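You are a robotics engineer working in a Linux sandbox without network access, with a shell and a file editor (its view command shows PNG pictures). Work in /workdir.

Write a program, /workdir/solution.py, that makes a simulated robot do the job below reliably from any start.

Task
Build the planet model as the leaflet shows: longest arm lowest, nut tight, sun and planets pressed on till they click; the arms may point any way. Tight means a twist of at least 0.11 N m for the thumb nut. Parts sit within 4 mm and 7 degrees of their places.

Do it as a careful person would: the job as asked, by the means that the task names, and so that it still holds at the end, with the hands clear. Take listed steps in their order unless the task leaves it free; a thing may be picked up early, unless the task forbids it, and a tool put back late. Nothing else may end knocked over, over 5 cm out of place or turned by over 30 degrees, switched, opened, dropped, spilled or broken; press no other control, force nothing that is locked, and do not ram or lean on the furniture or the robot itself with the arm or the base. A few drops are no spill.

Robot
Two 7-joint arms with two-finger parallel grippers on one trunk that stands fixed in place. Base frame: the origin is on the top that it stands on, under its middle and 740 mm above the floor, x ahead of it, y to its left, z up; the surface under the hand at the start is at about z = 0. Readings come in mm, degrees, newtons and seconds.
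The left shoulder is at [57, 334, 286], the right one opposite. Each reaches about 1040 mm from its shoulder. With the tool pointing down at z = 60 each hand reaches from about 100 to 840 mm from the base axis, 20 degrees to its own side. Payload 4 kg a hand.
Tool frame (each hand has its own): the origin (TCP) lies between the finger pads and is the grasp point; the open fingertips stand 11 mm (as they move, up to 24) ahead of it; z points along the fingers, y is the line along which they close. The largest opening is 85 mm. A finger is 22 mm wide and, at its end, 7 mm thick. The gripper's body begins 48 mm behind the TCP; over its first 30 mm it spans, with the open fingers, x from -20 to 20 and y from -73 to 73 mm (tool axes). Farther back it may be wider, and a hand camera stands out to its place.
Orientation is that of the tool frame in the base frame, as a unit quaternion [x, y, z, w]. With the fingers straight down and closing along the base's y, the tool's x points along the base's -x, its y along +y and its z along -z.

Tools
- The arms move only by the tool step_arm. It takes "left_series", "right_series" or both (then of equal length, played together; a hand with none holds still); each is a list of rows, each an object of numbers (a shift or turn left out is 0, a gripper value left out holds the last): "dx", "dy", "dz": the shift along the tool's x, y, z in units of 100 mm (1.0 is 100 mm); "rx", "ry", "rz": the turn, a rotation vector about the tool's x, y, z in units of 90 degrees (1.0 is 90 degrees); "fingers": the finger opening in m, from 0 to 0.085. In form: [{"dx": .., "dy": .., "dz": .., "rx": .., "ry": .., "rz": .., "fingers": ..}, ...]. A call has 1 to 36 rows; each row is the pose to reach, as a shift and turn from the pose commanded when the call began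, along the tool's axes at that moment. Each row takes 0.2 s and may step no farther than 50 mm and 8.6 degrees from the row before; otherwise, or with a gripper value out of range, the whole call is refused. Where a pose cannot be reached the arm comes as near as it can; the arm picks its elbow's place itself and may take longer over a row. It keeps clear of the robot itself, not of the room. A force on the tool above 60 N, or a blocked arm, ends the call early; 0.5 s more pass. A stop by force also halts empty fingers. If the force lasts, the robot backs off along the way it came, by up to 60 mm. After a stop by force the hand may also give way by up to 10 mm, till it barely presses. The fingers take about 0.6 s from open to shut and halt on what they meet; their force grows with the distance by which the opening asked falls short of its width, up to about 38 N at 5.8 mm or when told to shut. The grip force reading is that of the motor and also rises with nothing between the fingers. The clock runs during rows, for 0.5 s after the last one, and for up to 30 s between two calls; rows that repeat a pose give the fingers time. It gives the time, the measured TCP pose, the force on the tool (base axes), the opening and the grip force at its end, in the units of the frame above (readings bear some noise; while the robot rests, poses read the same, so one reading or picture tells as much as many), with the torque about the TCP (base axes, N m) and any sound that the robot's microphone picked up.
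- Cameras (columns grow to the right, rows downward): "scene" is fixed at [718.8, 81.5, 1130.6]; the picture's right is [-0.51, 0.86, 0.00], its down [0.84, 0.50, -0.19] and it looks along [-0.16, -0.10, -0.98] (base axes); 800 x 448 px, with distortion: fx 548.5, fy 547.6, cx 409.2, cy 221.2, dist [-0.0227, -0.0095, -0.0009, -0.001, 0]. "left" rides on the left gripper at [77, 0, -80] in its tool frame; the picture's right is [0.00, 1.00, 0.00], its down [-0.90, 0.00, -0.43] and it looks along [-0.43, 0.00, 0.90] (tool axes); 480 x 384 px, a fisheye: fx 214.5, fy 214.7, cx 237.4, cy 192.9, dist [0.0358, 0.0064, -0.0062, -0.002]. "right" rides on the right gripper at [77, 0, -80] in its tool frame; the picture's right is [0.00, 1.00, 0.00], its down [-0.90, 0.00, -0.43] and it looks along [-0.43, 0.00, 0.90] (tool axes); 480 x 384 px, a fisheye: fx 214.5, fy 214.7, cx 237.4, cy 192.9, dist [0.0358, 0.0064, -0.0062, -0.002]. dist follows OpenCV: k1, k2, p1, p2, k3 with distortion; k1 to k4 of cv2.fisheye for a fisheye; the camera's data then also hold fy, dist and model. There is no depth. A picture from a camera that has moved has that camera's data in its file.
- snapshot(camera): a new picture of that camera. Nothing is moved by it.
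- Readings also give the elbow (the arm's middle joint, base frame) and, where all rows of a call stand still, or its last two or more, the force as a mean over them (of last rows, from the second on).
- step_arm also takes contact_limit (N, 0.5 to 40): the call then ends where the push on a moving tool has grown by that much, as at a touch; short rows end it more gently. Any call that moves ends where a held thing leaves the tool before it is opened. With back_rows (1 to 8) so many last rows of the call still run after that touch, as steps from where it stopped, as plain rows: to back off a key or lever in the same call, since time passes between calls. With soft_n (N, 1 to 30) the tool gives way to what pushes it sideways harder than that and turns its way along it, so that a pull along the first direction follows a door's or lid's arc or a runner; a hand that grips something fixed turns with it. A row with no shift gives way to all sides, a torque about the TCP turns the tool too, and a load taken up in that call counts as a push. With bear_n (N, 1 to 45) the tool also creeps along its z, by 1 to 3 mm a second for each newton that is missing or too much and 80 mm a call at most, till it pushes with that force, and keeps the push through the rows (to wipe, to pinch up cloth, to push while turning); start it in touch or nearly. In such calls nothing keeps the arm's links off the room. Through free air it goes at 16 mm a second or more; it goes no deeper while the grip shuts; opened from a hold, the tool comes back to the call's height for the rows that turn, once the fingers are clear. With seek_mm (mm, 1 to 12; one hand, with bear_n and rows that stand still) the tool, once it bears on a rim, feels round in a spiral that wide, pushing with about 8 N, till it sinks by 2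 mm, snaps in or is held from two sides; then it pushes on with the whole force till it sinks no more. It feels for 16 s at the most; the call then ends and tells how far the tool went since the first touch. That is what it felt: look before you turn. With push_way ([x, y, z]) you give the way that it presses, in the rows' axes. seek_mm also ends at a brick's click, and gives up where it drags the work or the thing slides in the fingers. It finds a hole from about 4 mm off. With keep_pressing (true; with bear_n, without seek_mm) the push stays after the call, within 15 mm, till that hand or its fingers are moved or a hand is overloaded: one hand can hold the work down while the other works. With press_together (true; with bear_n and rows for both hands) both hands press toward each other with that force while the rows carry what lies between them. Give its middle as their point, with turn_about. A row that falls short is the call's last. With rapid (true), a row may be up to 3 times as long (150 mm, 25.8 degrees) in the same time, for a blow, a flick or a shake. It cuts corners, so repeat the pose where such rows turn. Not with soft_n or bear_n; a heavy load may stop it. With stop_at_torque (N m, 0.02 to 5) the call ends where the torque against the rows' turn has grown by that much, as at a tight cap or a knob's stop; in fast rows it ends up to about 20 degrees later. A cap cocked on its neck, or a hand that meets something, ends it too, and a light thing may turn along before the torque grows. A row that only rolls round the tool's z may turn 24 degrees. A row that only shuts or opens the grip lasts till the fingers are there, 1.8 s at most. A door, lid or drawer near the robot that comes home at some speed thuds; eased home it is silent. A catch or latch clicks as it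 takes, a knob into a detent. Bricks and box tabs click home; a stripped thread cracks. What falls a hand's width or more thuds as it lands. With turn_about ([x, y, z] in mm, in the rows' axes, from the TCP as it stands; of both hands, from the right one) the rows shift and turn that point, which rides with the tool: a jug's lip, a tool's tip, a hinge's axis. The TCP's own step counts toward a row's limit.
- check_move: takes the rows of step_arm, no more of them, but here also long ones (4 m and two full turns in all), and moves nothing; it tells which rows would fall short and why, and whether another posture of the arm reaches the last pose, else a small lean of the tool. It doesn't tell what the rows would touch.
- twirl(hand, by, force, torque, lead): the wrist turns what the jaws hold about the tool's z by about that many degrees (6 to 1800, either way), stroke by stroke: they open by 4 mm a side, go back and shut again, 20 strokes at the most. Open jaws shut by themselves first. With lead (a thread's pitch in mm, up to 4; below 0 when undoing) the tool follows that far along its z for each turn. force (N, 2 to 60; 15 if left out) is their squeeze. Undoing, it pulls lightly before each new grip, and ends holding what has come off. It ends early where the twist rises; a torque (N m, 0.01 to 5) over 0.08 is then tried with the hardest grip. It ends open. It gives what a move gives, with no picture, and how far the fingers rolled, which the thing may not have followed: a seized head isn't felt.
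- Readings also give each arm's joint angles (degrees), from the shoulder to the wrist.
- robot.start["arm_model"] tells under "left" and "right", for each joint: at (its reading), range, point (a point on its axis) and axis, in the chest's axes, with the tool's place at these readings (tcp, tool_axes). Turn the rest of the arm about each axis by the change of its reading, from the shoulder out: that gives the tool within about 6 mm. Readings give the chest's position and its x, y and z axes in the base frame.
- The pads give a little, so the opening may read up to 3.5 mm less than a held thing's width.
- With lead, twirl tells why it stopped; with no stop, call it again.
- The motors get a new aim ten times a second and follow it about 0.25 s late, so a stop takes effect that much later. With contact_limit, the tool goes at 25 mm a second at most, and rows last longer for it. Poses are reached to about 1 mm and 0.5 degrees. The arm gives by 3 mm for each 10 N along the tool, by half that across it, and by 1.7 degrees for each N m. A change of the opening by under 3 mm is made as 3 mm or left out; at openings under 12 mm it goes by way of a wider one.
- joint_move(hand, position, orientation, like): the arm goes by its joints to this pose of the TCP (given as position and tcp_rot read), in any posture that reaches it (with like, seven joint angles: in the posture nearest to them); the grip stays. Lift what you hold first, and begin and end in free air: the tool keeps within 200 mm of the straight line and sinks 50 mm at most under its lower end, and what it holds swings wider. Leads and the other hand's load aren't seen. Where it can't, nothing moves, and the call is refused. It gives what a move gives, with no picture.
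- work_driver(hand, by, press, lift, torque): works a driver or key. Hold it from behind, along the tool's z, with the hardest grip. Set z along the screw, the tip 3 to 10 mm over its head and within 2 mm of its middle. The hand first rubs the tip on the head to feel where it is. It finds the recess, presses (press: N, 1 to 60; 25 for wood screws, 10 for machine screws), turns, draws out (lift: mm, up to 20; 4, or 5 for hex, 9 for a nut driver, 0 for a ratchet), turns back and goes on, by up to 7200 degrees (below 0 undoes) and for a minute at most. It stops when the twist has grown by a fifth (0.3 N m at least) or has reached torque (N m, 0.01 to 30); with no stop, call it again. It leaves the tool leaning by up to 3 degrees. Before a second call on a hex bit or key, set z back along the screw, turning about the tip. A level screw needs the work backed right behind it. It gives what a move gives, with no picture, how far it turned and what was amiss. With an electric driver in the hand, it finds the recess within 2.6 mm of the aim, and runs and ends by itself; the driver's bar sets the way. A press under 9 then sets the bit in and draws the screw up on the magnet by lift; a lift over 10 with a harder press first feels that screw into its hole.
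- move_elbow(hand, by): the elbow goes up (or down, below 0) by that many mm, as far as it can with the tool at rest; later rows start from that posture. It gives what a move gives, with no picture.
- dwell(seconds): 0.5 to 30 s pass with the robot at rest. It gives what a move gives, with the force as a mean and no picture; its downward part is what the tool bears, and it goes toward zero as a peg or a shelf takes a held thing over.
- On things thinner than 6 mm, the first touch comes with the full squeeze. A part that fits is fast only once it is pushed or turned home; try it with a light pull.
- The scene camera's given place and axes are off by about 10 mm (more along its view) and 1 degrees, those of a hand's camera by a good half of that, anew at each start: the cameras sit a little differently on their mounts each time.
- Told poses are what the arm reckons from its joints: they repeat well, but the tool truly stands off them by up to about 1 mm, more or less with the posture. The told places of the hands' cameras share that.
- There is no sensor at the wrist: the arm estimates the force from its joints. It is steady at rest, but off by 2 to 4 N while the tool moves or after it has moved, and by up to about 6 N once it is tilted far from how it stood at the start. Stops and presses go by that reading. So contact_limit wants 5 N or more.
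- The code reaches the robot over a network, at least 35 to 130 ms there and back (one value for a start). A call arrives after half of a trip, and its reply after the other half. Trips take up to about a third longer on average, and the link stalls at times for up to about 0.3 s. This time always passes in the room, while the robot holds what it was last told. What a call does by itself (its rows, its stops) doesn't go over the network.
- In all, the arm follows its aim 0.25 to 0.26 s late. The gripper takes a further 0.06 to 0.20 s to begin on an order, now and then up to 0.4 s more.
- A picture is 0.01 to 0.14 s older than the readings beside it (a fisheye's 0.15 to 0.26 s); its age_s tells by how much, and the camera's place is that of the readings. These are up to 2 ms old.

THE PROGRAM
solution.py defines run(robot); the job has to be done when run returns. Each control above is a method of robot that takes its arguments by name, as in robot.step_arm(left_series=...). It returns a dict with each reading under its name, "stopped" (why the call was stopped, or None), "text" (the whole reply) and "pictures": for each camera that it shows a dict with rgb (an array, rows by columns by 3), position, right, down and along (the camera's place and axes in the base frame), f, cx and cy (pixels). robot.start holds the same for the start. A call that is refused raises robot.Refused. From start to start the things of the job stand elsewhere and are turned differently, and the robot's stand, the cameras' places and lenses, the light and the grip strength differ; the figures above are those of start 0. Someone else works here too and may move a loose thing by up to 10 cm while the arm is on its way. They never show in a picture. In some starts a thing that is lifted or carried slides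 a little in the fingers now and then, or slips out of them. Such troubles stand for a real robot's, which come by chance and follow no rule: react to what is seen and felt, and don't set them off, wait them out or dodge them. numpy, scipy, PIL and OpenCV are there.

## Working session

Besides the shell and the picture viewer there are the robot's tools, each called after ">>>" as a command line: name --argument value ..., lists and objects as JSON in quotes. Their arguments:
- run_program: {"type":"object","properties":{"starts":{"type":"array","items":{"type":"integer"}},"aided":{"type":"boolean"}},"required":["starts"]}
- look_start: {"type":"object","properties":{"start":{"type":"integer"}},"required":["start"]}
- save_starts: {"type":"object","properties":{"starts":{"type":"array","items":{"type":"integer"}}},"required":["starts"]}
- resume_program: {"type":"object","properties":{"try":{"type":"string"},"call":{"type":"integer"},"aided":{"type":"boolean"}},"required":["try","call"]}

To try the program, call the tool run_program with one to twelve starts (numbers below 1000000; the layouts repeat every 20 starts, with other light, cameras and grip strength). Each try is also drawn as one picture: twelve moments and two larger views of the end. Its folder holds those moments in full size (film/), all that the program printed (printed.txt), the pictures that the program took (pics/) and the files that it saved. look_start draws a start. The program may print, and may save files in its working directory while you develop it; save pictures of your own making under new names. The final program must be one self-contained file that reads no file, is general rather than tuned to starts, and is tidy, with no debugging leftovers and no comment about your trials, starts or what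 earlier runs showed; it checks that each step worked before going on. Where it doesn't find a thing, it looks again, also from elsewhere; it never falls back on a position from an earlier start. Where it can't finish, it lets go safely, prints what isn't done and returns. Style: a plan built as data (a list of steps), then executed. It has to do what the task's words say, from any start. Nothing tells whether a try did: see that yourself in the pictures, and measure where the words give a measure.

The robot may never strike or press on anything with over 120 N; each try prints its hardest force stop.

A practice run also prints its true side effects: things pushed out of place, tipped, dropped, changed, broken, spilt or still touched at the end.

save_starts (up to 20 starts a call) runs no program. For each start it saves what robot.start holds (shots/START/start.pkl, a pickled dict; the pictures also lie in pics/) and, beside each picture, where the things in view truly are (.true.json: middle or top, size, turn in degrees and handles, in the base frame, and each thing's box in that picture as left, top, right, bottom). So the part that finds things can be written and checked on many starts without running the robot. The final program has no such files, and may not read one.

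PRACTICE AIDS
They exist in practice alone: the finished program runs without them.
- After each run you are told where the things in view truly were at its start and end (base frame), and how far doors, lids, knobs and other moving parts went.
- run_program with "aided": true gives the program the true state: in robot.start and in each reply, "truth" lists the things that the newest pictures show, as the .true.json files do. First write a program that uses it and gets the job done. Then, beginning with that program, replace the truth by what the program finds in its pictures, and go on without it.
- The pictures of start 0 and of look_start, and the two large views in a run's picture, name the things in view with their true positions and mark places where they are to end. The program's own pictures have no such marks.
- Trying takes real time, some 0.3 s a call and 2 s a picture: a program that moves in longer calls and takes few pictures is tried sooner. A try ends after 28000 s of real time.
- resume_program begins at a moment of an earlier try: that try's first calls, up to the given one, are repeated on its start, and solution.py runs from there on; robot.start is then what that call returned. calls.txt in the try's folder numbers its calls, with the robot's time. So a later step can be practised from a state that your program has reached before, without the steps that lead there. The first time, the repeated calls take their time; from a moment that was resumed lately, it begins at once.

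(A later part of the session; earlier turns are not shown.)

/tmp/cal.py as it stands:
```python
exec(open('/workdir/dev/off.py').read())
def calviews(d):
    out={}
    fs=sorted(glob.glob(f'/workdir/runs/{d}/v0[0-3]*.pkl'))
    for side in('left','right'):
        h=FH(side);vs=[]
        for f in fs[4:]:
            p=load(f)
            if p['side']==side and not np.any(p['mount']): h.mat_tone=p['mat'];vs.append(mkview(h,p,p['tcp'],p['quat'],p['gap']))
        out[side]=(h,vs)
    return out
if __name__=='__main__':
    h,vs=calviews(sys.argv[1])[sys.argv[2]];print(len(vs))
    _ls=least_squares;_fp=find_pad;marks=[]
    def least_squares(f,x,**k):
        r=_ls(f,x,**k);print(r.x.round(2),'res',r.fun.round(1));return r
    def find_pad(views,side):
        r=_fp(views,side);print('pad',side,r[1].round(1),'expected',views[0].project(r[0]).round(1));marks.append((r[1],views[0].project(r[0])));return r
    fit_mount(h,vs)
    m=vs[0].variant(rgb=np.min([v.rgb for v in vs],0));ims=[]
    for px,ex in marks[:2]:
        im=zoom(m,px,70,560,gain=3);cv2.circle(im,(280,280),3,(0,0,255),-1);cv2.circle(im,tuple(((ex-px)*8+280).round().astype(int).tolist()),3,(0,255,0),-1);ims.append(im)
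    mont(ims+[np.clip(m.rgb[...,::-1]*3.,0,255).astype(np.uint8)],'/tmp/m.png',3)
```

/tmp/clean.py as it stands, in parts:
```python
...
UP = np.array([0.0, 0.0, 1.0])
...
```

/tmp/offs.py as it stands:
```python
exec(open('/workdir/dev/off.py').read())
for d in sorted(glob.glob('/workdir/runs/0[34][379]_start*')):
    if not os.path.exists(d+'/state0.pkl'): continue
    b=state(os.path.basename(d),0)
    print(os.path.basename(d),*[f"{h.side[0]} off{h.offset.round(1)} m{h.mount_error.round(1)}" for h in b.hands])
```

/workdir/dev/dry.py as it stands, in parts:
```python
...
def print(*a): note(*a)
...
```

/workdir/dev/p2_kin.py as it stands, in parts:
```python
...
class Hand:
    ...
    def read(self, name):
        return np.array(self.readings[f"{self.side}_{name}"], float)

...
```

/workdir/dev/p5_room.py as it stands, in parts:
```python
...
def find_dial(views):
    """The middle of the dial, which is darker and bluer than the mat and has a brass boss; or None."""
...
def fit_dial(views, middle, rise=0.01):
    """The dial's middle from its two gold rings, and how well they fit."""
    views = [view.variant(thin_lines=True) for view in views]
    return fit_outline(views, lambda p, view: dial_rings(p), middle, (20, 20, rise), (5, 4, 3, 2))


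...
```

```bash
cd /workdir/dev; cat p4_view.py; cat off.py; python3 /tmp/offs.py
```

```text
# ---------------------------------------------------------------- pictures

def tone_of(rgb):
    """Log brightness, redness and blueness; shade changes only the first."""
    logs = np.log(rgb + 6.0)
    return np.stack([logs.mean(-1), logs[..., 0] - logs[..., 1], logs[..., 2] - logs[..., 1]], -1)


def whole_numbers(values):
    return np.round(values).astype(int).tolist()


def sample(image, pixels, outside=0):
    flat = np.clip(pixels, -9, 9999).reshape(-1, pixels.shape[-2], 2).astype(np.float32)
    values = cv2.remap(image, flat, None, cv2.INTER_LINEAR, borderValue=(outside,) * 3)
    return values.reshape(pixels.shape[:-1] + image.shape[2:])


class View:
    """A picture of a hand's camera, with the gripper and the lens's dark corners blanked out."""

    thin_lines = False

    def __init__(self, hand, picture):
        u, _, vt = np.linalg.svd(np.column_stack([picture["right"], picture["down"], picture["along"]]))
        self.hand, self.gap, self.told = hand, hand.gap, Pose(picture["position"], u @ vt)
        hand.tool_from_camera = hand.tool_from_camera or self.told.inverse() @ hand.pose
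        self.focal, self.middle = np.array([picture["f"], picture["fy"]]), np.array([picture["cx"], picture["cy"]])
        self.bend = np.r_[picture["dist"][::-1], 1.0]
        self.rgb = np.ascontiguousarray(picture["rgb"], np.uint8)
        self.shown = np.zeros(self.rgb.shape[:2], np.uint8)
        cv2.circle(self.shown, whole_numbers(self.middle), int(1.08 * self.focal[0]), 255, -1)
        for box in box_points(gripper_boxes(hand.gap)[:9]):
            corners = self.project(self.tool.to_world(box)).round().astype(np.int32)
            cv2.fillConvexPoly(self.shown, cv2.convexHull(corners), 0)

    @property
    def tool(self):
        return self.told.shifted(self.hand.offset) @ self.hand.tool_from_camera

    def camera(self, mount_error=None):
        error = self.hand.mount_error if mount_error is None else mount_error
        return self.told.shifted(self.hand.offset) @ Pose(error[:3], turn(error[3:]))

    @property
    def eye(self):
        return self.camera().p

    def project(self, points, mount_error=None):
        q = self.camera(mount_error).to_local(points)
        off = np.hypot(q[..., 0], q[..., 1]) + 1e-9
        angle = np.minimum(np.arctan2(off, q[..., 2]), 1.5)
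        return q[..., :2] * (angle * np.polyval(self.bend, angle ** 2) / off)[..., None] * self.focal + self.middle

    def colours(self, pixels):
        """NaN where they are blanked out."""
        return np.where(sample(self.shown, pixels)[..., None] == 255, sample(self.rgb, pixels), np.float32("nan"))

    def tones(self, points):
        """The tone seen at each point against that of the board's mat."""
        return tone_of(self.colours(self.project(points))) - self.hand.mat_tone

    def variant(self, **changes):
        twin = copy.copy(self)
        vars(twin).update(changes)
        return twin

    def without(self, balls):
        """The view with what these balls (x, y, z, radius) cover blanked out."""
        shown, local = self.shown.copy(), self.camera().to_local(balls[:, :3])
        balls, local = balls[local[:, 2] > 10], local[local[:, 2] > 10]
        radii = 1.1 * self.focal[0] * balls[:, 3] / np.linalg.norm(local, axis=1) + 1
        for pixel, radius in zip(whole_numbers(self.project(balls[:, :3])), whole_numbers(radii)):
            cv2.circle(shown, pixel, radius, 0, -1)
        return self.variant(shown=shown)

    def uncovered(self):
        return self.variant(shown=np.full_like(self.shown, 255))

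    def trace(self, points, directions, reach):
        """For each point of an outline the clearest edge (or thin light line) within reach pixels across it."""
        pixels = self.project(points)
        along = unit(self.project(points + 0.1 * directions) - pixels)
        normals = np.stack([-along[:, 1], along[:, 0]], -1)
        steps = np.arange(-reach - 2, reach + 2.01, 0.25)
        strips = pixels[:, None] + steps[:, None] * normals[:, None]
        colours = sum(self.colours(strips + shift * along[:, None]) for shift in (-0.8, 0, 0.8)) / 3
        slope = ndimage.gaussian_filter1d(colours, 2.4, axis=1, order=2 if self.thin_lines else 1, truncate=3)
        strength = -16 * slope[..., :2].sum(-1) if self.thin_lines else 4 * np.linalg.norm(slope, axis=-1)
        strength = np.nan_to_num(strength)[:, 7:-7]
        before, peak, after = strength[:, :-2], strength[:, 1:-1], strength[:, 2:]
        merit = peak * ((peak > before) & (peak >= after) & (before * after > 0)) / (1 + (steps[8:-8] / reach) ** 2)
        rows, best = np.arange(len(points)), merit.argmax(1)
        a, b, c = before[rows, best], peak[rows, best], after[rows, best]
        offset = steps[8:-8][best] + 0.25 * np.clip((a - c) / (2 * (a - 2 * b + c) - 1e-6), -1, 1)
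        weight = np.clip((merit[rows, best] - 2.5) / 10, 0, 1)
        hidden = np.isnan(colours[:, len(steps) // 2, 0])
        return pixels + offset[:, None] * normals, normals, np.where(hidden, np.nan, weight)


def fit_outline(views, outline, guess, spread, reaches=(5, 3, 2)):
    """Adjust the numbers that outline(numbers, view) depends on till it lies on the edges in all views.

    Returns them and the share of the visible outline that met an edge."""
    numbers = guess = np.array(guess, float)

    def misses(trial):
        return np.concatenate([((view.project(outline(trial, view)[0]) - pixels) * normals).sum(1)
                               for view, (pixels, normals, _) in zip(views, traces)])

    for reach in reaches:
        traces = [view.trace(*outline(numbers, view), reach) for view in views]
        weight = np.concatenate([trace[2] for trace in traces])
        visible, weight = ~np.isnan(weight), np.nan_to_num(weight)
        for softness in (0.5 * reach, 0.3 * reach, 0.2 * reach):
            miss = misses(numbers)
            J = np.column_stack([(misses(numbers + 0.02 * step) - miss) / 0.02 for step in np.eye(len(guess))])
            trust = weight / (1 + (miss / softness) ** 2)
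            prior = 1 / np.square(spread) * np.ones(len(guess))
            numbers = numbers - np.linalg.solve(J.T @ (J * trust[:, None]) + np.diag(prior),
                                                J.T @ (trust * miss) + prior * (numbers - guess))
    met = np.sqrt(weight) / (1 + (misses(numbers) / 0.9) ** 4)
    return numbers, met.sum() / max(visible.sum(), 0.4 * len(visible))


def fit_pose(views, outline, pose, spread, reaches=(5, 3, 2), axes=np.eye(3)):
    """Shift and turn a pose along these axes till its outline fits; outline(eye) is in the pose's own frame.

    A seventh spread tells by how many per cent the outline may seem too large or too small."""
    shapes = {view: outline(pose.to_local(view.eye)) for view in views}

    def moved(numbers):
        return Pose(pose.p + axes @ numbers[:3], turn(axes @ numbers[3:6]) @ pose.R)

    def placed(numbers, view):
        trial = moved(numbers)
        return trial.to_world(shapes[view][0] * (1 + numbers[6:].sum() / 100)), shapes[view][1] @ trial.R.T

    numbers, quality = fit_outline(views, placed, np.zeros(len(spread)), spread, reaches)
    return moved(numbers), quality


def best_views(views, point, count):
    """The views that show a point most steeply and from nearest."""
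    around = circle(point, UP, 10, 8)[0]
    merit = [unit(view.eye - point)[2] ** 4 / norm(view.eye - point) * np.isfinite(view.tones(around)).mean() ** 2
             for view in views]
    return [views[i] for i in np.argsort(merit)[::-1][:count] if merit[i] >= 0.15 * max(merit)]


def plan_grid(frame, low, high, step, z):
    """Points of a level grid in a frame; the first index runs along its x."""
    x, y = np.meshgrid(np.arange(low[0], high[0], step), np.arange(low[1], high[1], step), indexing="ij")
    return frame.to_world(np.stack([x, y, np.full_like(x, z, float)], -1))


def plan_picture(views, grid, reach=450.0):
    """The tones on a level grid, mostly from the views that look down on it steeply and from near by."""
    tones, weights = np.zeros(grid.shape, np.float32), np.zeros(grid.shape[:2], np.float32)
    for view in views:
        near = np.abs(grid[..., :2] - view.eye[:2]).max(-1) < reach
        window = np.ix_(near.any(1), near.any(0))
        if near.any():
            seen, sight = view.tones(grid[window]), view.eye - grid[window]
            weight = (unit(sight)[..., 2] ** 10 / np.square(sight).sum(-1)) * np.isfinite(seen[..., 0])
            tones[window] += np.nan_to_num(seen) * weight[..., None]
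            weights[window] += weight
    return tones / np.where(weights > 0, weights, np.nan)[..., None]


def likeness(tones, tone, spread):
    """1 where the tones are this one, falling to 0; 0 where nothing was seen."""
    return np.nan_to_num(np.exp(-0.5 * np.square((tones - tone) / spread).sum(-1) ** 2 / 4)).astype(np.float32)


def ring_mean(image, inner, outer):
    """The mean over a ring (radii in pixels) about each pixel."""
    span = np.arange(-math.ceil(outer), math.ceil(outer) + 1)
    radius = np.hypot(span[:, None], span)
    hole = np.clip(inner + 0.5 - radius, 0, 1) if inner else 0
    kernel = (np.clip(outer + 0.5 - radius, 0, 1) - hole).astype(np.float32)
    return cv2.filter2D(image, -1, kernel / kernel.sum(), borderType=cv2.BORDER_CONSTANT)
# offline harness
import pickle,json,glob,sys,os,time
import numpy as np;sys.path.insert(0,"/workdir/dev")
for f in sorted(glob.glob('/workdir/dev/p[0-9]*_*.py')): exec(compile(open(f).read(),f,'exec'))
from mont import mont
MAT=np.array([4.55,-0.07,0.02])
class FH:
    def __init__(s,side): s.side=side;s.mount_error=np.zeros(6);s.mat_tone=MAT;s.tool_from_camera=None;s.offset=np.zeros(3);s.aim=Pose([0,0,0])
def mkview(h,pic,p,q,gap):
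    h.offset=np.array(pic.get("offset",np.zeros(3)));h.pose=Pose(p-h.offset,Rotation.from_quat(q).as_matrix());h.gap=gap;return View(h,pic)
def startviews(s):
    S=pickle.load(open(f'/workdir/shots/{s}/start.pkl','rb'))
    return [mkview(FH(x),S['pictures'][x],S[x+'_position'],S[x+'_tcp_rot'],85) for x in('left','right')],json.load(open(f'/workdir/shots/{s}/pics/000_scene.true.json'))['things']
def untone(t):
    t=np.nan_to_num(t+MAT,nan=0);g=t[...,0]-(t[...,1]+t[...,2])/3
    return np.clip(np.exp(np.stack([g+t[...,2],g,g+t[...,1]],-1))-6,0,255).astype(np.uint8)
def roompic(room,views,step=2.5):
    grid=plan_grid(room.bench,(-500,-750),(350,750),step,4);im=untone(plan_picture(views,grid)).copy()
    px=lambda P:tuple(((room.bench.to_local(P)[[1,0]]+[750,500])/step).round().astype(int).tolist())
    B=room.bench.to_world
    cv2.rectangle(im,px(B(-room.board)),px(B(room.board)),(0,255,0));cv2.rectangle(im,px(B([*room.table[0],0])),px(B([*room.table[1],0])),(255,0,0))
    cv2.line(im,px(room.leaflet.to_world([0,-215,0])),px(room.leaflet.to_world([0,215,0])),(0,0,255))
    return im,px
def load(f):
    p=pickle.load(open(f,'rb'))
    if isinstance(p,dict) and 'rgb' in p and np.ndim(p['rgb'])<3: p['rgb']=cv2.imdecode(p['rgb'],1)
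    return p
def state(d,k):
    class U(pickle.Unpickler):
        def persistent_load(s,n): return globals()[n]
    b=U(open(glob.glob(f'/workdir/runs/{d}/state{k}.pkl')[0],'rb')).load()
    for h in b.hands: h.offset=getattr(h,'offset',np.zeros(3))
    return b
def V(d,n):
    f=glob.glob(f'/workdir/runs/{d}/v{n:03d}.pkl')[0];v=oneview(f);v.n=n;p=load(f);v.post=p.get('post');v.parts=model_parts()
    for k,(pose,holder,grip,mounted) in p.get('parts',{}).items():
        q=v.parts[k];q.pose=pose and Pose(*pose);q.holder=holder;q.grip=grip and Pose(*grip);q.mounted=mounted
    return v
view=V
def runviews(d,tags=None,final=True):
    d=glob.glob(f'/workdir/runs/{d}')[0];H={x:FH(x) for x in('left','right')};V=[]
    for f in sorted(glob.glob(d+'/v*.pkl')):
        p=load(f);h=H[p['side']];h.mount_error=p['mount'];h.mat_tone=p['mat']
        if tags and not any(p['tag'].startswith(t) for t in tags): continue
        v=mkview(h,p,p['tcp'],p['quat'],p['gap']);v.tag=p['tag'];v.truth=p['truth'];v.n=int(f[-7:-4]);v.gap=p['gap'];V.append(v)
    return V,H
def oneview(f,mount=None,side='left'):
    p=load(f);h=FH(p.get('side',side));h.mount_error=np.array(p['mount'] if mount is None else mount);h.mat_tone=p.get('mat',MAT)
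    v=mkview(h,p,p['tcp'],p['quat'],p['gap']);v.tag=p.get('tag');v.truth=p['truth'];v.gap=p['gap'];return v
def zoom(v,c,w,size=480,pts=(),gain=1.0):
    c=v.project(np.array(c,float)) if len(c)==3 else np.array(c,float);k=size/w
    M=np.array([[k,0,size/2-k*c[0]],[0,k,size/2-k*c[1]]]);im=cv2.warpAffine(np.clip(v.rgb[...,::-1]*float(gain),0,255).astype(np.uint8),M,(size,size),flags=cv2.INTER_CUBIC)
    for j,P in enumerate(pts):
        for u in v.project(np.asarray(P,float).reshape(-1,3)): cv2.circle(im,tuple(((u-c)*k+size/2).round().astype(int).tolist()),1,[(0,255,0),(0,0,255),(255,0,255),(255,255,0)][j%4],-1)
    return im
XR=np.array([2.54,-5.43,-13.13,0.25,0.28,-0.1]);XL=np.array([-1.46,4.22,9.54,0.73,-0.41,-0.86])
def rundir(s): return os.path.basename(sorted(glob.glob(f'/workdir/runs/02[012]_start{s}'))[0])
def truths(V):
    T={}
    for v in V:
        for t in v.truth or []:
            n=t['name']
            if 'arm' in n: n='arm%d'%round(t['size'][0]) if 'size' in t else n
            T[n]=t
    return T
np.set_printoptions(suppress=True,linewidth=200)
def layout(s):
    C=load('/workdir/dev/cals.pkl');V,H=runviews(rundir(s))
    for x in H: H[x].mount_error=C[s,x][0]
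    post=(C[s,'left'][1]+C[s,'right'][1])/2;f=f'/tmp/room{s}.pkl'
    room=Room.__new__(Room);vars(room).update(load(f)[0])
    return V,room,post,truths(V)
ARMLEN={236:'Neptune',212:'Uranus',181:'Saturn',147:'Jupiter',123:'Mars',104:'Earth',85:'Venus',67:'Mercury'}
def truepos(T):
    out={}
    for k,t in T.items():
        c=np.array(t['centre'])
        if k.startswith('arm'):
            L=int(k[3:]);p=c-(L/2-25)*heading(t['yaw']);p[2]=c[2]-t['size'][2]/2;out[ARMLEN[L]+' arm']=(p,t['yaw'],t['tilt'])
        elif 'ball' in k: out[k.split()[1].capitalize()]=(c,t['yaw'],t['tilt'])
        elif 'collar' in k: out['collar']=(c,t['yaw'],t['tilt'])
        else: out[k]=(c,t['yaw'],t['tilt'])
    return out

def dialballs(post):
    g=[(x,y,DIAL_TOP-6,8) for x in range(-80,81,8) for y in range(-80,81,8) if x*x+y*y<80**2]+[(0,0,z,5) for z in range(28,141,4)]
    return np.array(g,float)+[*post,0]

def at_view(d,k,n):
    """builder of step k with the part states of view n"""
    b=state(d,k);p=load(glob.glob(f'/workdir/runs/{d}/v{n:03d}.pkl')[0]);H={h.side:h for h in b.hands}
    for name,(pose,holder,grip,mounted) in p['parts'].items():
        q=b.parts[name];q.pose=pose and Pose(*pose);q.holder=H.get(holder);q.grip=grip and Pose(*grip);q.mounted=mounted
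    h=H[p['side']];h.offset=np.array(p.get('offset',np.zeros(3)));h.readings[h.side+'_position']=p['tcp']-h.offset;h.readings[h.side+'_tcp_rot']=p['quat'];h.readings[h.side+'_finger_gap']=p['gap'];h.aim=h.pose;b.post=p['post']
    return b
def why(b,hand,pose):
    q=hand.links.solve(pose)
    if q is None: return 'noIK'
    L=hand.links.middle_line(q)
    return 'q%s slack%.0f wall%.0f low%.0f other%.0f'%(q.round(),hand.links.slack(q)-3,b.room.wall_distance(L[:-4]).min()-75,L[:-4,2].min()-90,np.linalg.norm(L[:,None]-b.resting[b.other(hand)][1],axis=-1).min()-180)
033_start102 l off[0. 0. 0.] m[-7.7  3.1 -3.8  0.2 -0.1  0.2] r off[0. 0. 0.] m[-1.1  4.8  1.2  0.1  0.4  0. ]
033_start104 l off[0. 0. 0.] m[ 1.2  2.4  1.6  0.  -0.3 -0.6] r off[0. 0. 0.] m[-4.7 -1.1  4.2  0.1  0.4  0.5]
033_start106 l off[0. 0. 0.] m[-0.1  1.4 -6.8  0.1  0.1 -0.1] r off[0. 0. 0.] m[ 1.5 -1.7 -0.2  0.5 -0.2 -0.6]
033_start107 l off[0. 0. 0.] m[-0.7  0.3 -7.9  0.5  0.5 -0.1] r off[0. 0. 0.] m[ 1.  -1.1 -7.9 -0.5 -0.2  0.1]
033_start110 l off[0. 0. 0.] m[ 0.6  0.3 -4.6  0.3 -0.9  0.1] r off[0. 0. 0.] m[ 3.1 -2.9 -6.1  0.1  0.4  0.2]
033_start112 l off[0. 0. 0.] m[-1.4  5.  -2.9  0.7 -0.3  0.1] r off[0. 0. 0.] m[ 0.3 -2.3 -9.9  0.4 -0.   0.1]
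033_start113 l off[0. 0. 0.] m[-0.2 -0.7  0.  -0.4 -0.   0. ] r off[0. 0. 0.] m[ 0.4 -1.2 -6.6 -0.2  0.2  0.3]
033_start115 l off[0. 0. 0.] m[-1.7  3.8 -5.8 -0.   0.4 -0.2] r off[0. 0. 0.] m[ 2.   1.6 -0.2 -0.7 -0.6 -0.5]
033_start117 l off[0. 0. 0.] m[-5.4 -4.4  2.6  0.1 -0.3 -0.6] r off[0. 0. 0.] m[-4.6 -3.4 -4.9 -0.6  0.5  0. ]
033_start118 l off[0. 0. 0.] m[-4.6 -1.1 -5.7  0.7  0.8 -0. ] r off[0. 0. 0.] m[ 2.7  0.8 -3.1  0.5 -0.1 -0.4]
033_start119 l off[0. 0. 0.] m[-0.1  2.7  8.4 -0.5  0.4  0.2] r off[0. 0. 0.] m[-2.2  1.6  6.7  0.5  0.5 -0.2]
037_start122 l off[ 0.   0.  -0.3] m[-0.3  4.8 12.  -0.4 -0.4  0.2] r off[ 0.   0.  -0.9] m[ 5.9  2.2 -4.9  0.2  0.4 -0.2]
037_start124 l off[0.  0.  0.2] m[  1.9   3.  -14.5   0.7  -0.1   0.4] r off[0.  0.  0.3] m[-0.3 -0.2 10.3  0.   0.5  0.3]
037_start126 l off[0.  0.  0.5] m[ 1.   4.7 15.  -0.6 -0.2  0. ] r off[0.  0.  0.3] m[ 3.6 -1.7  0.1  0.4  0.9 -0.2]
037_start127 l off[0.  0.  0.4] m[ 6.9  2.4 -3.4  0.3 -0.1 -1. ] r off[0.  0.  0.4] m[ 2.6  1.9 -5.2 -0.6  0.7  0.1]
037_start130 l off[ 0.   0.  -0.2] m[-0.7  1.9 -4.9 -0.   0.2  0.2] r off[ 0.  0. -0.] m[  4.   -1.5 -10.2  -0.2   0.2   0. ]
037_start132 l off[0.  0.  0.7] m[ 0.5  6.2 -3.6  0.4  0.5  0.3] r off[ 0.   0.  -0.3] m[-2.1  5.2 -1.6 -0.   0.1 -0.2]
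037_start133 l off[0.  0.  0.1] m[-1.9  0.7 -0.   0.2 -0.4 -0.1] r off[ 0.   0.  -0.8] m[ 2.8  2.6 -8.4  0.4  0.8 -0.6]
037_start135 l off[0. 0. 0.] m[-0.8  0.6 -5.2  0.8  0.2  0.1] r off[ 0.   0.  -0.3] m[-5.1  5.9 -0.7  0.1 -0.8 -0.5]
037_start137 l off[ 0.   0.  -0.5] m[-4.8 -5.8 -8.6 -0.2  0.6 -0.7] r off[ 0.   0.  -0.3] m[-4.8 -0.5 -0.7 -0.2  0.3  0.3]
037_start139 l off[0. 0. 1.] m[ 2.9  0.4 -8.8  0.2  0.6 -0.4] r off[ 0.  0. -0.] m[-2.7  1.5  2.5  0.2  0.3  0.2]
039_start140 l off[ 0.   0.  -0.8] m[2.5 8.9 5.8 0.1 0.  0.1] r off[0.  0.  0.4] m[ 0.5  3.5  1.2 -0.4  0.1 -0.3]
039_start141 l off[0.  0.  0.2] m[-1.7  1.2  6.7  0.6  0.4  0.3] r off[ 0.   0.  -0.1] m[ 1.4  3.9 -7.4  0.9  0.4  0.4]
039_start143 l off[0.  0.  0.3] m[ 1.   3.5  6.1 -0.1 -0.5 -0.2] r off[0.  0.  1.3] m[ 7.2 -1.7 -2.3  0.4 -0.3 -0.5]
039_start144 l off[0.  0.  0.1] m[ 1.   3.3  0.7  0.4 -0.5  0.5] r off[0.  0.  0.2] m[ 2.6 -0.8 -1.1  0.1  0.2 -0.3]
039_start145 l off[0.  0.  0.5] m[ -3.2  -0.6 -10.2  -0.1  -0.3  -0.2] r off[ 0.   0.  -0.2] m[-2.5 -2.  -2.2  0.4  0.5 -0.4]
039_start146 l off[0.  0.  0.2] m[ 0.2 -3.  -2.5  0.1  0.3  0.3] r off[ 0.   0.  -0.1] m[2.2 0.7 3.7 0.  0.4 0.2]
039_start148 l off[0.  0.  0.7] m[ 1.2 -5.3 -3.5 -0.1 -0.   0.1] r off[0.  0.  0.4] m[-3.5  2.8 -3.6 -0.2 -1.   0.5]
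039_start149 l off[0.  0.  0.3] m[-1.6  4.6 -2.8  0.   0.  -0.2] r off[0.  0.  0.2] m[-1.4  3.7  7.4 -0.6 -0.4 -0. ]
039_start152 l off[ 0.   0.  -0.2] m[-10.   -5.8  -0.4  -0.1   0.2   0.5] r off[0.  0.  0.2] m[-2.5 -1.8 -9.4  0.1  0.   0.3]
039_start157 l off[0.  0.  0.2] m[ 6.5  5.6 -9.6  0.   0.1 -0.1] r off[0.  0.  0.5] m[-1.7 -0.1  2.3 -0.2  0.2  0.2]
043_start142 l off[ 0.   0.  -5.5] m[ -9.7  -0.3 -22.6   0.2  -0.6  -0.1] r off[0.  0.  0.5] m[ 1.5 -0.3 -4.8 -0.4 -0.3 -0.3]
043_start147 l off[0.  0.  0.4] m[  3.   -1.  -12.1   0.7   0.8   0.4] r off[ 0.   0.  -1.3] m[ 2.2 -1.9  0.7  0.6  0.6  0.4]
043_start150 l off[0.  0.  0.3] m[ 3.4  6.7 -2.9 -0.1 -0.6  0.3] r off[0.  0.  0.3] m[-0.3  0.2  0.4 -0.1  0.1  0.4]
043_start151 l off[ 0.   0.  -0.6] m[ 0.3  1.1 -0.1  0.6 -0.2  0.7] r off[ 0.   0.  -0.1] m[-4.4 -1.8  8.  -0.2  0.2 -0.4]
043_start153 l off[ 0.   0.  -0.2] m[ 5.8  0.8  2.2 -0.3 -0.3  0.4] r off[ 0.   0.  -0.1] m[ 1.4  2.2 -1.9  0.3  0.3 -0.3]
043_start154 l off[0.  0.  0.7] m[ 0.2 -6.5  1.2  0.2 -0.6  0.5] r off[ 0.   0.  -0.2] m[ 0.9 -0.6 -1.3  0.4  0.7 -0.1]
043_start155 l off[0. 0. 1.] m[ 0.9  2.4 -9.4 -0.   0.3  0.2] r off[0.  0.  0.1] m[-1.9  1.4  9.1 -0.5 -0.3  0.2]
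043_start156 l off[0.  0.  0.1] m[ 1.9  1.1 -5.6 -0.4 -0.8  0.2] r off[0. 0. 0.] m[ 4.7  2.8  3.4 -0.2 -0.1 -0.3]
043_start158 l off[0.  0.  0.3] m[-1.4  6.6 -6.5 -0.4  0.7 -0.1] r off[0.  0.  0.1] m[-5.9  2.2  5.4  0.2  0.  -0.1]
043_start159 l off[0.  0.  0.7] m[ 1.8  3.7 -1.9 -0.7  0.5  0.1] r off[ 0.   0.  -0.3] m[-3.3  1.6 -2.4 -0.5  0.1  0.2]
```

```bash
cd /workdir/dev; python3 /tmp/cal.py 043_start142 left
```

```text
7
[ -7.24  -1.44 -15.42   0.56  -0.99  -0.23 480.47 -20.84  -1.22] res [ -0.1  -1.8  -8.8  -3.5 -17.3   0.3  15.6   3.1  -0.    1.1   4.4   1.5  -0.5   0.2  -9.3  -0.6  -0.4  13.5  -1.4  -0.3  -1.7   0.9  -1.7  -0.4  -0.8]
pad 1 [357.3 272.4] expected [359.8 282.1]
pad -1 [160.7 276.2] expected [148.4 283.8]
[-11.06  -0.86 -22.66   0.11  -0.38   0.06 480.48 -20.64   5.33] res [ -0.   -0.1  -7.9  -1.  -17.1  -0.2  18.2   3.3   2.6  -3.1  10.4   2.   -1.    0.3  -8.2   2.3  -5.   14.1   0.1  -0.3  -1.    0.6  -2.2  -0.2  -2.5   0.2  -0.6   0.1   3.6]
pad 1 [357.4 272.5] expected [357.3 272.3]
pad -1 [160.9 276.2] expected [160.4 276.3]
[-11.23  -0.91 -22.68   0.1   -0.35   0.03 480.48 -20.63   5.32] res [ -0.1  -0.1  -7.8  -1.  -17.   -0.2  18.4   3.2   2.6  -3.   10.4   2.   -1.    0.3  -8.2   2.5  -5.1  14.2   0.1  -0.4  -1.1   0.7  -2.2  -0.2  -2.5   0.2  -0.6   0.1   3.5]
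```

View /tmp/m.png

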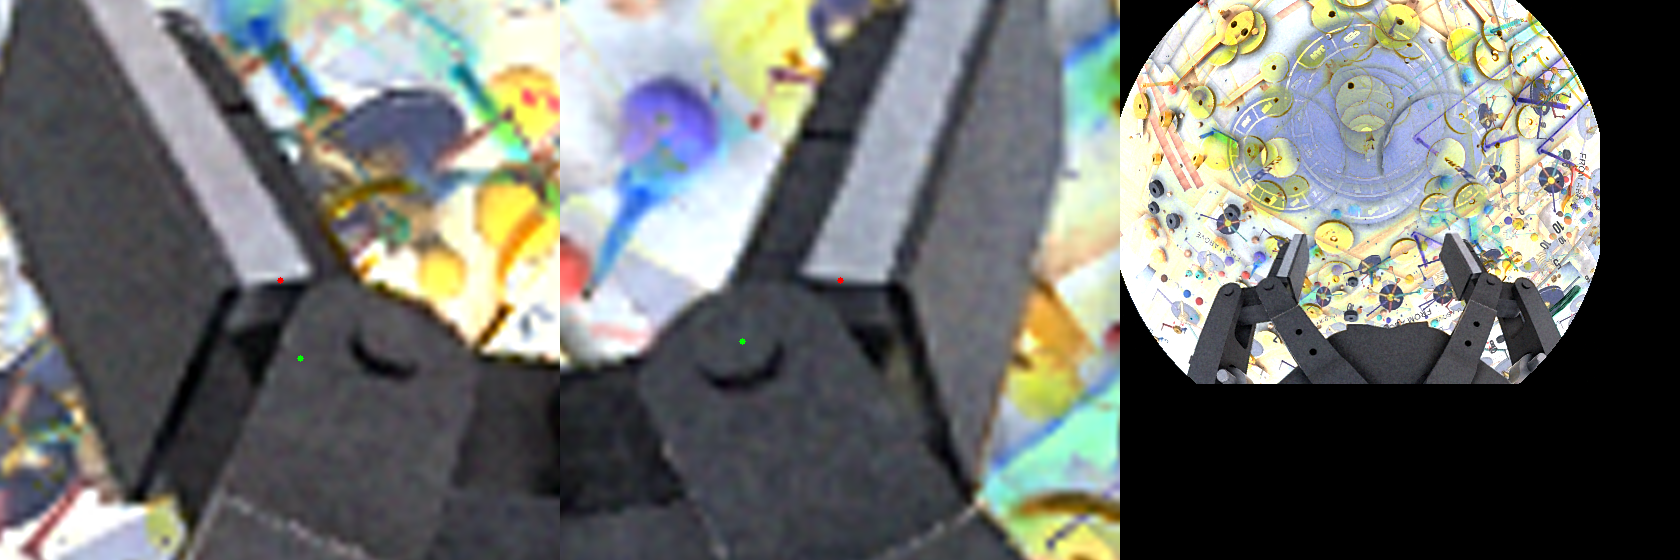

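```bash
cd /workdir/dev; cat > /tmp/cal2.py <<'EOF'
exec(open('/tmp/cal.py').read().split("if __name__")[0])
h,vs=calviews(sys.argv[1])[sys.argv[2]]
for m in (np.zeros(6),np.array([-7.24,-1.44,-15.42,0.56,-0.99,-0.23]),np.array([-10,-0.9,-20,0.1,-0.35,0.03])):
    h.mount_error=m;print('mount',m)
    for v in vs:
        rough=find_dial([v])
        if rough is None: print(' none');continue
        print(' ',rough.round(0),*[f"{a.round(1)} q{q:.2f}" for a,q in (fit_dial([v],rough+UP*z,rise=20) for z in (0,-15,15))])
EOF
python3 /tmp/cal2.py 043_start142 left; python3 /tmp/cal2.py 037_start126 left | head -8;  python3 /tmp/cal2.py 037_start124 left | head -8
```

```text
mount [0. 0. 0. 0. 0. 0.]
  [480. -36.   0.] [477.2 -37.2 -20.9] q0.99 [477.2 -37.2 -20.9] q0.99 [477.4 -41.6  11.7] q0.41
  [463. -36.   0.] [463.3 -29.1 -15.4] q0.58 [462.8 -29.1 -15.2] q0.59 [463.4 -31.3  15.8] q0.48
  [462. -24.   0.] [459.4 -25.2  -5.6] q0.45 [463.7 -22.8 -20.8] q1.00 [462.5 -24.1  16.2] q0.49
  [477. -20.   0.] [470.6 -22.4 -12. ] q0.57 [474.3 -21.6 -16.3] q0.49 [471.2 -22.3  11.7] q0.48
  [468. -25.   0.] [469.9 -25.7 -15.8] q0.55 [470.2 -29.1 -23.4] q0.99 [467.6 -25.7  16.2] q0.54
  [470. -11.   0.] [471.6  -5.4 -21.1] q0.99 [471.6  -5.4 -21.1] q0.99 [471.6  -4.6  -2.9] q0.55
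  [473.  -9.   0.] [473.5  -7.8  -3.3] q0.55 [472.6  -5.7 -20.7] q1.00 [472.6  -9.4  15.7] q0.48
mount [ -7.24  -1.44 -15.42   0.56  -0.99  -0.23]
  [483. -18.   0.] [480.4 -21.2  -8.5] q0.99 [480.4 -21.2  -8.5] q0.99 [480.4 -21.2  -8.5] q0.99
  [478. -27.   0.] [480.  -20.8  -7.3] q0.97 [480.  -20.7  -7.6] q0.97 [476.7 -23.4   3. ] q0.56
  [481. -20.   0.] [478.8 -20.7  -7.6] q0.99 [478.8 -20.7  -7.6] q0.99 [483.3 -18.8  13.1] q0.43
  [488. -15.   0.] [479.4 -20.7  -9.7] q0.98 [482.9 -17.9 -21.2] q0.46 [481.6 -17.1   3. ] q0.59
  [482. -21.   0.] [481.6 -22.6  -7.5] q0.99 [481.6 -22.6  -7.5] q0.99 [484.  -21.6   5.8] q0.56
  [482. -25.   0.] [480.5 -20.9  -9.1] q0.99 [480.5 -20.9  -9.1] q0.99 [480.5 -20.9  -9. ] q0.99
  [481. -19.   0.] [479.8 -19.4  -8.1] q1.00 [479.8 -19.4  -8.1] q1.00 [482.8 -15.9  10.9] q0.47
mount [-10.    -0.9  -20.     0.1   -0.35   0.03]
  [483. -19.   0.] [480.  -22.2  -3.5] q0.99 [480.  -22.2  -3.5] q0.99 [480.  -22.2  -3.4] q0.99
  [480. -26.   0.] [478.9 -20.6  -4. ] q0.98 [480.4 -18.1 -19.7] q0.47 [478.9 -20.6  -4. ] q0.98
  [480. -19.   0.] [478.4 -20.5  -3.1] q1.00 [478.4 -20.5  -3.1] q1.00 [481.9 -17.    9.2] q0.45
  [483. -18.   0.] [478.8 -20.6  -2.6] q0.98 [476.  -21.3 -17.3] q0.51 [478.8 -20.6  -2.6] q0.98
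  [475. -18.   0.] [479.  -21.3  -3.3] q0.99 [479.  -21.3  -3.4] q0.99 [479.  -21.3  -3.3] q0.99
  [480. -23.   0.] [479.4 -19.   -3.8] q0.99 [479.4 -19.   -3.8] q0.99 [479.4 -19.1  -3.7] q0.99
  [483. -21.   0.] [479.8 -19.   -3.2] q1.00 [479.8 -19.   -3.2] q1.00 [483.7 -20.7   7.8] q0.52
mount [0. 0. 0. 0. 0. 0.]
  [436.  18.   0.] [437.3  17.   10.9] q1.00 [436.1  21.9  -5.7] q0.48 [437.3  17.   10.9] q1.00
  [436.   7.   0.] [435.7   2.4   9.8] q0.99 [435.7   8.4 -15. ] q0.45 [435.7   2.4   9.9] q0.99
  [432.   2.   0.] [433.3   2.    4.8] q0.48 [429.4   2.3  -9.6] q0.43 [435.3   2.4  11.6] q0.99
  [431.   1.   0.] [435.5   1.7  10.9] q0.99 [432.2   2.3 -13.5] q0.48 [435.5   1.7  10.9] q0.99
  [434.   3.   0.] [430.8   6.   15.4] q0.98 [428.7   4.5  -4.4] q0.46 [430.8   6.   15.4] q0.98
  [421.  -2.   0.] [420.3  -2.6   9.8] q1.00 [420.3  -2.6   9.8] q1.00 [420.3  -2.6   9.8] q1.00
  [421.   0.   0.] [421.3  -1.4  11.1] q1.00 [421.2  -0.3 -14.8] q0.41 [421.3  -1.4  11.1] q1.00
mount [0. 0. 0. 0. 0. 0.]
  [476.  78.   0.] [473.3  77.  -13.9] q0.99 [473.3  77.  -13.9] q0.99 [472.2  74.9   5.1] q0.51
  [473.  76.   0.] [474.2  85.2 -13.7] q0.98 [474.2  85.2 -13.8] q0.98 [472.5  81.8   0.3] q0.55
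  [476.  84.   0.] [475.7  85.  -14.5] q1.00 [475.7  85.  -14.5] q1.00 [476.7  83.9  16.8] q0.50
  [486.  88.   0.] [475.8  84.5 -13.2] q0.98 [480.4  85.9 -20.4] q0.49 [479.9  83.9   5.4] q0.49
  [477.  84.   0.] [479.9  81.7 -15.8] q0.99 [479.9  81.7 -15.8] q1.00 [482.1  83.9   0.7] q0.53
  [484.  86.   0.] [483.5  87.4 -13.6] q0.99 [483.6  87.4 -13.6] q0.99 [483.6  87.4 -13.6] q0.99
  [484.  86.   0.] [486.2  86.5  -3.8] q0.49 [483.3  85.8 -14.2] q1.00 [485.4  88.5  13.5] q0.54
```

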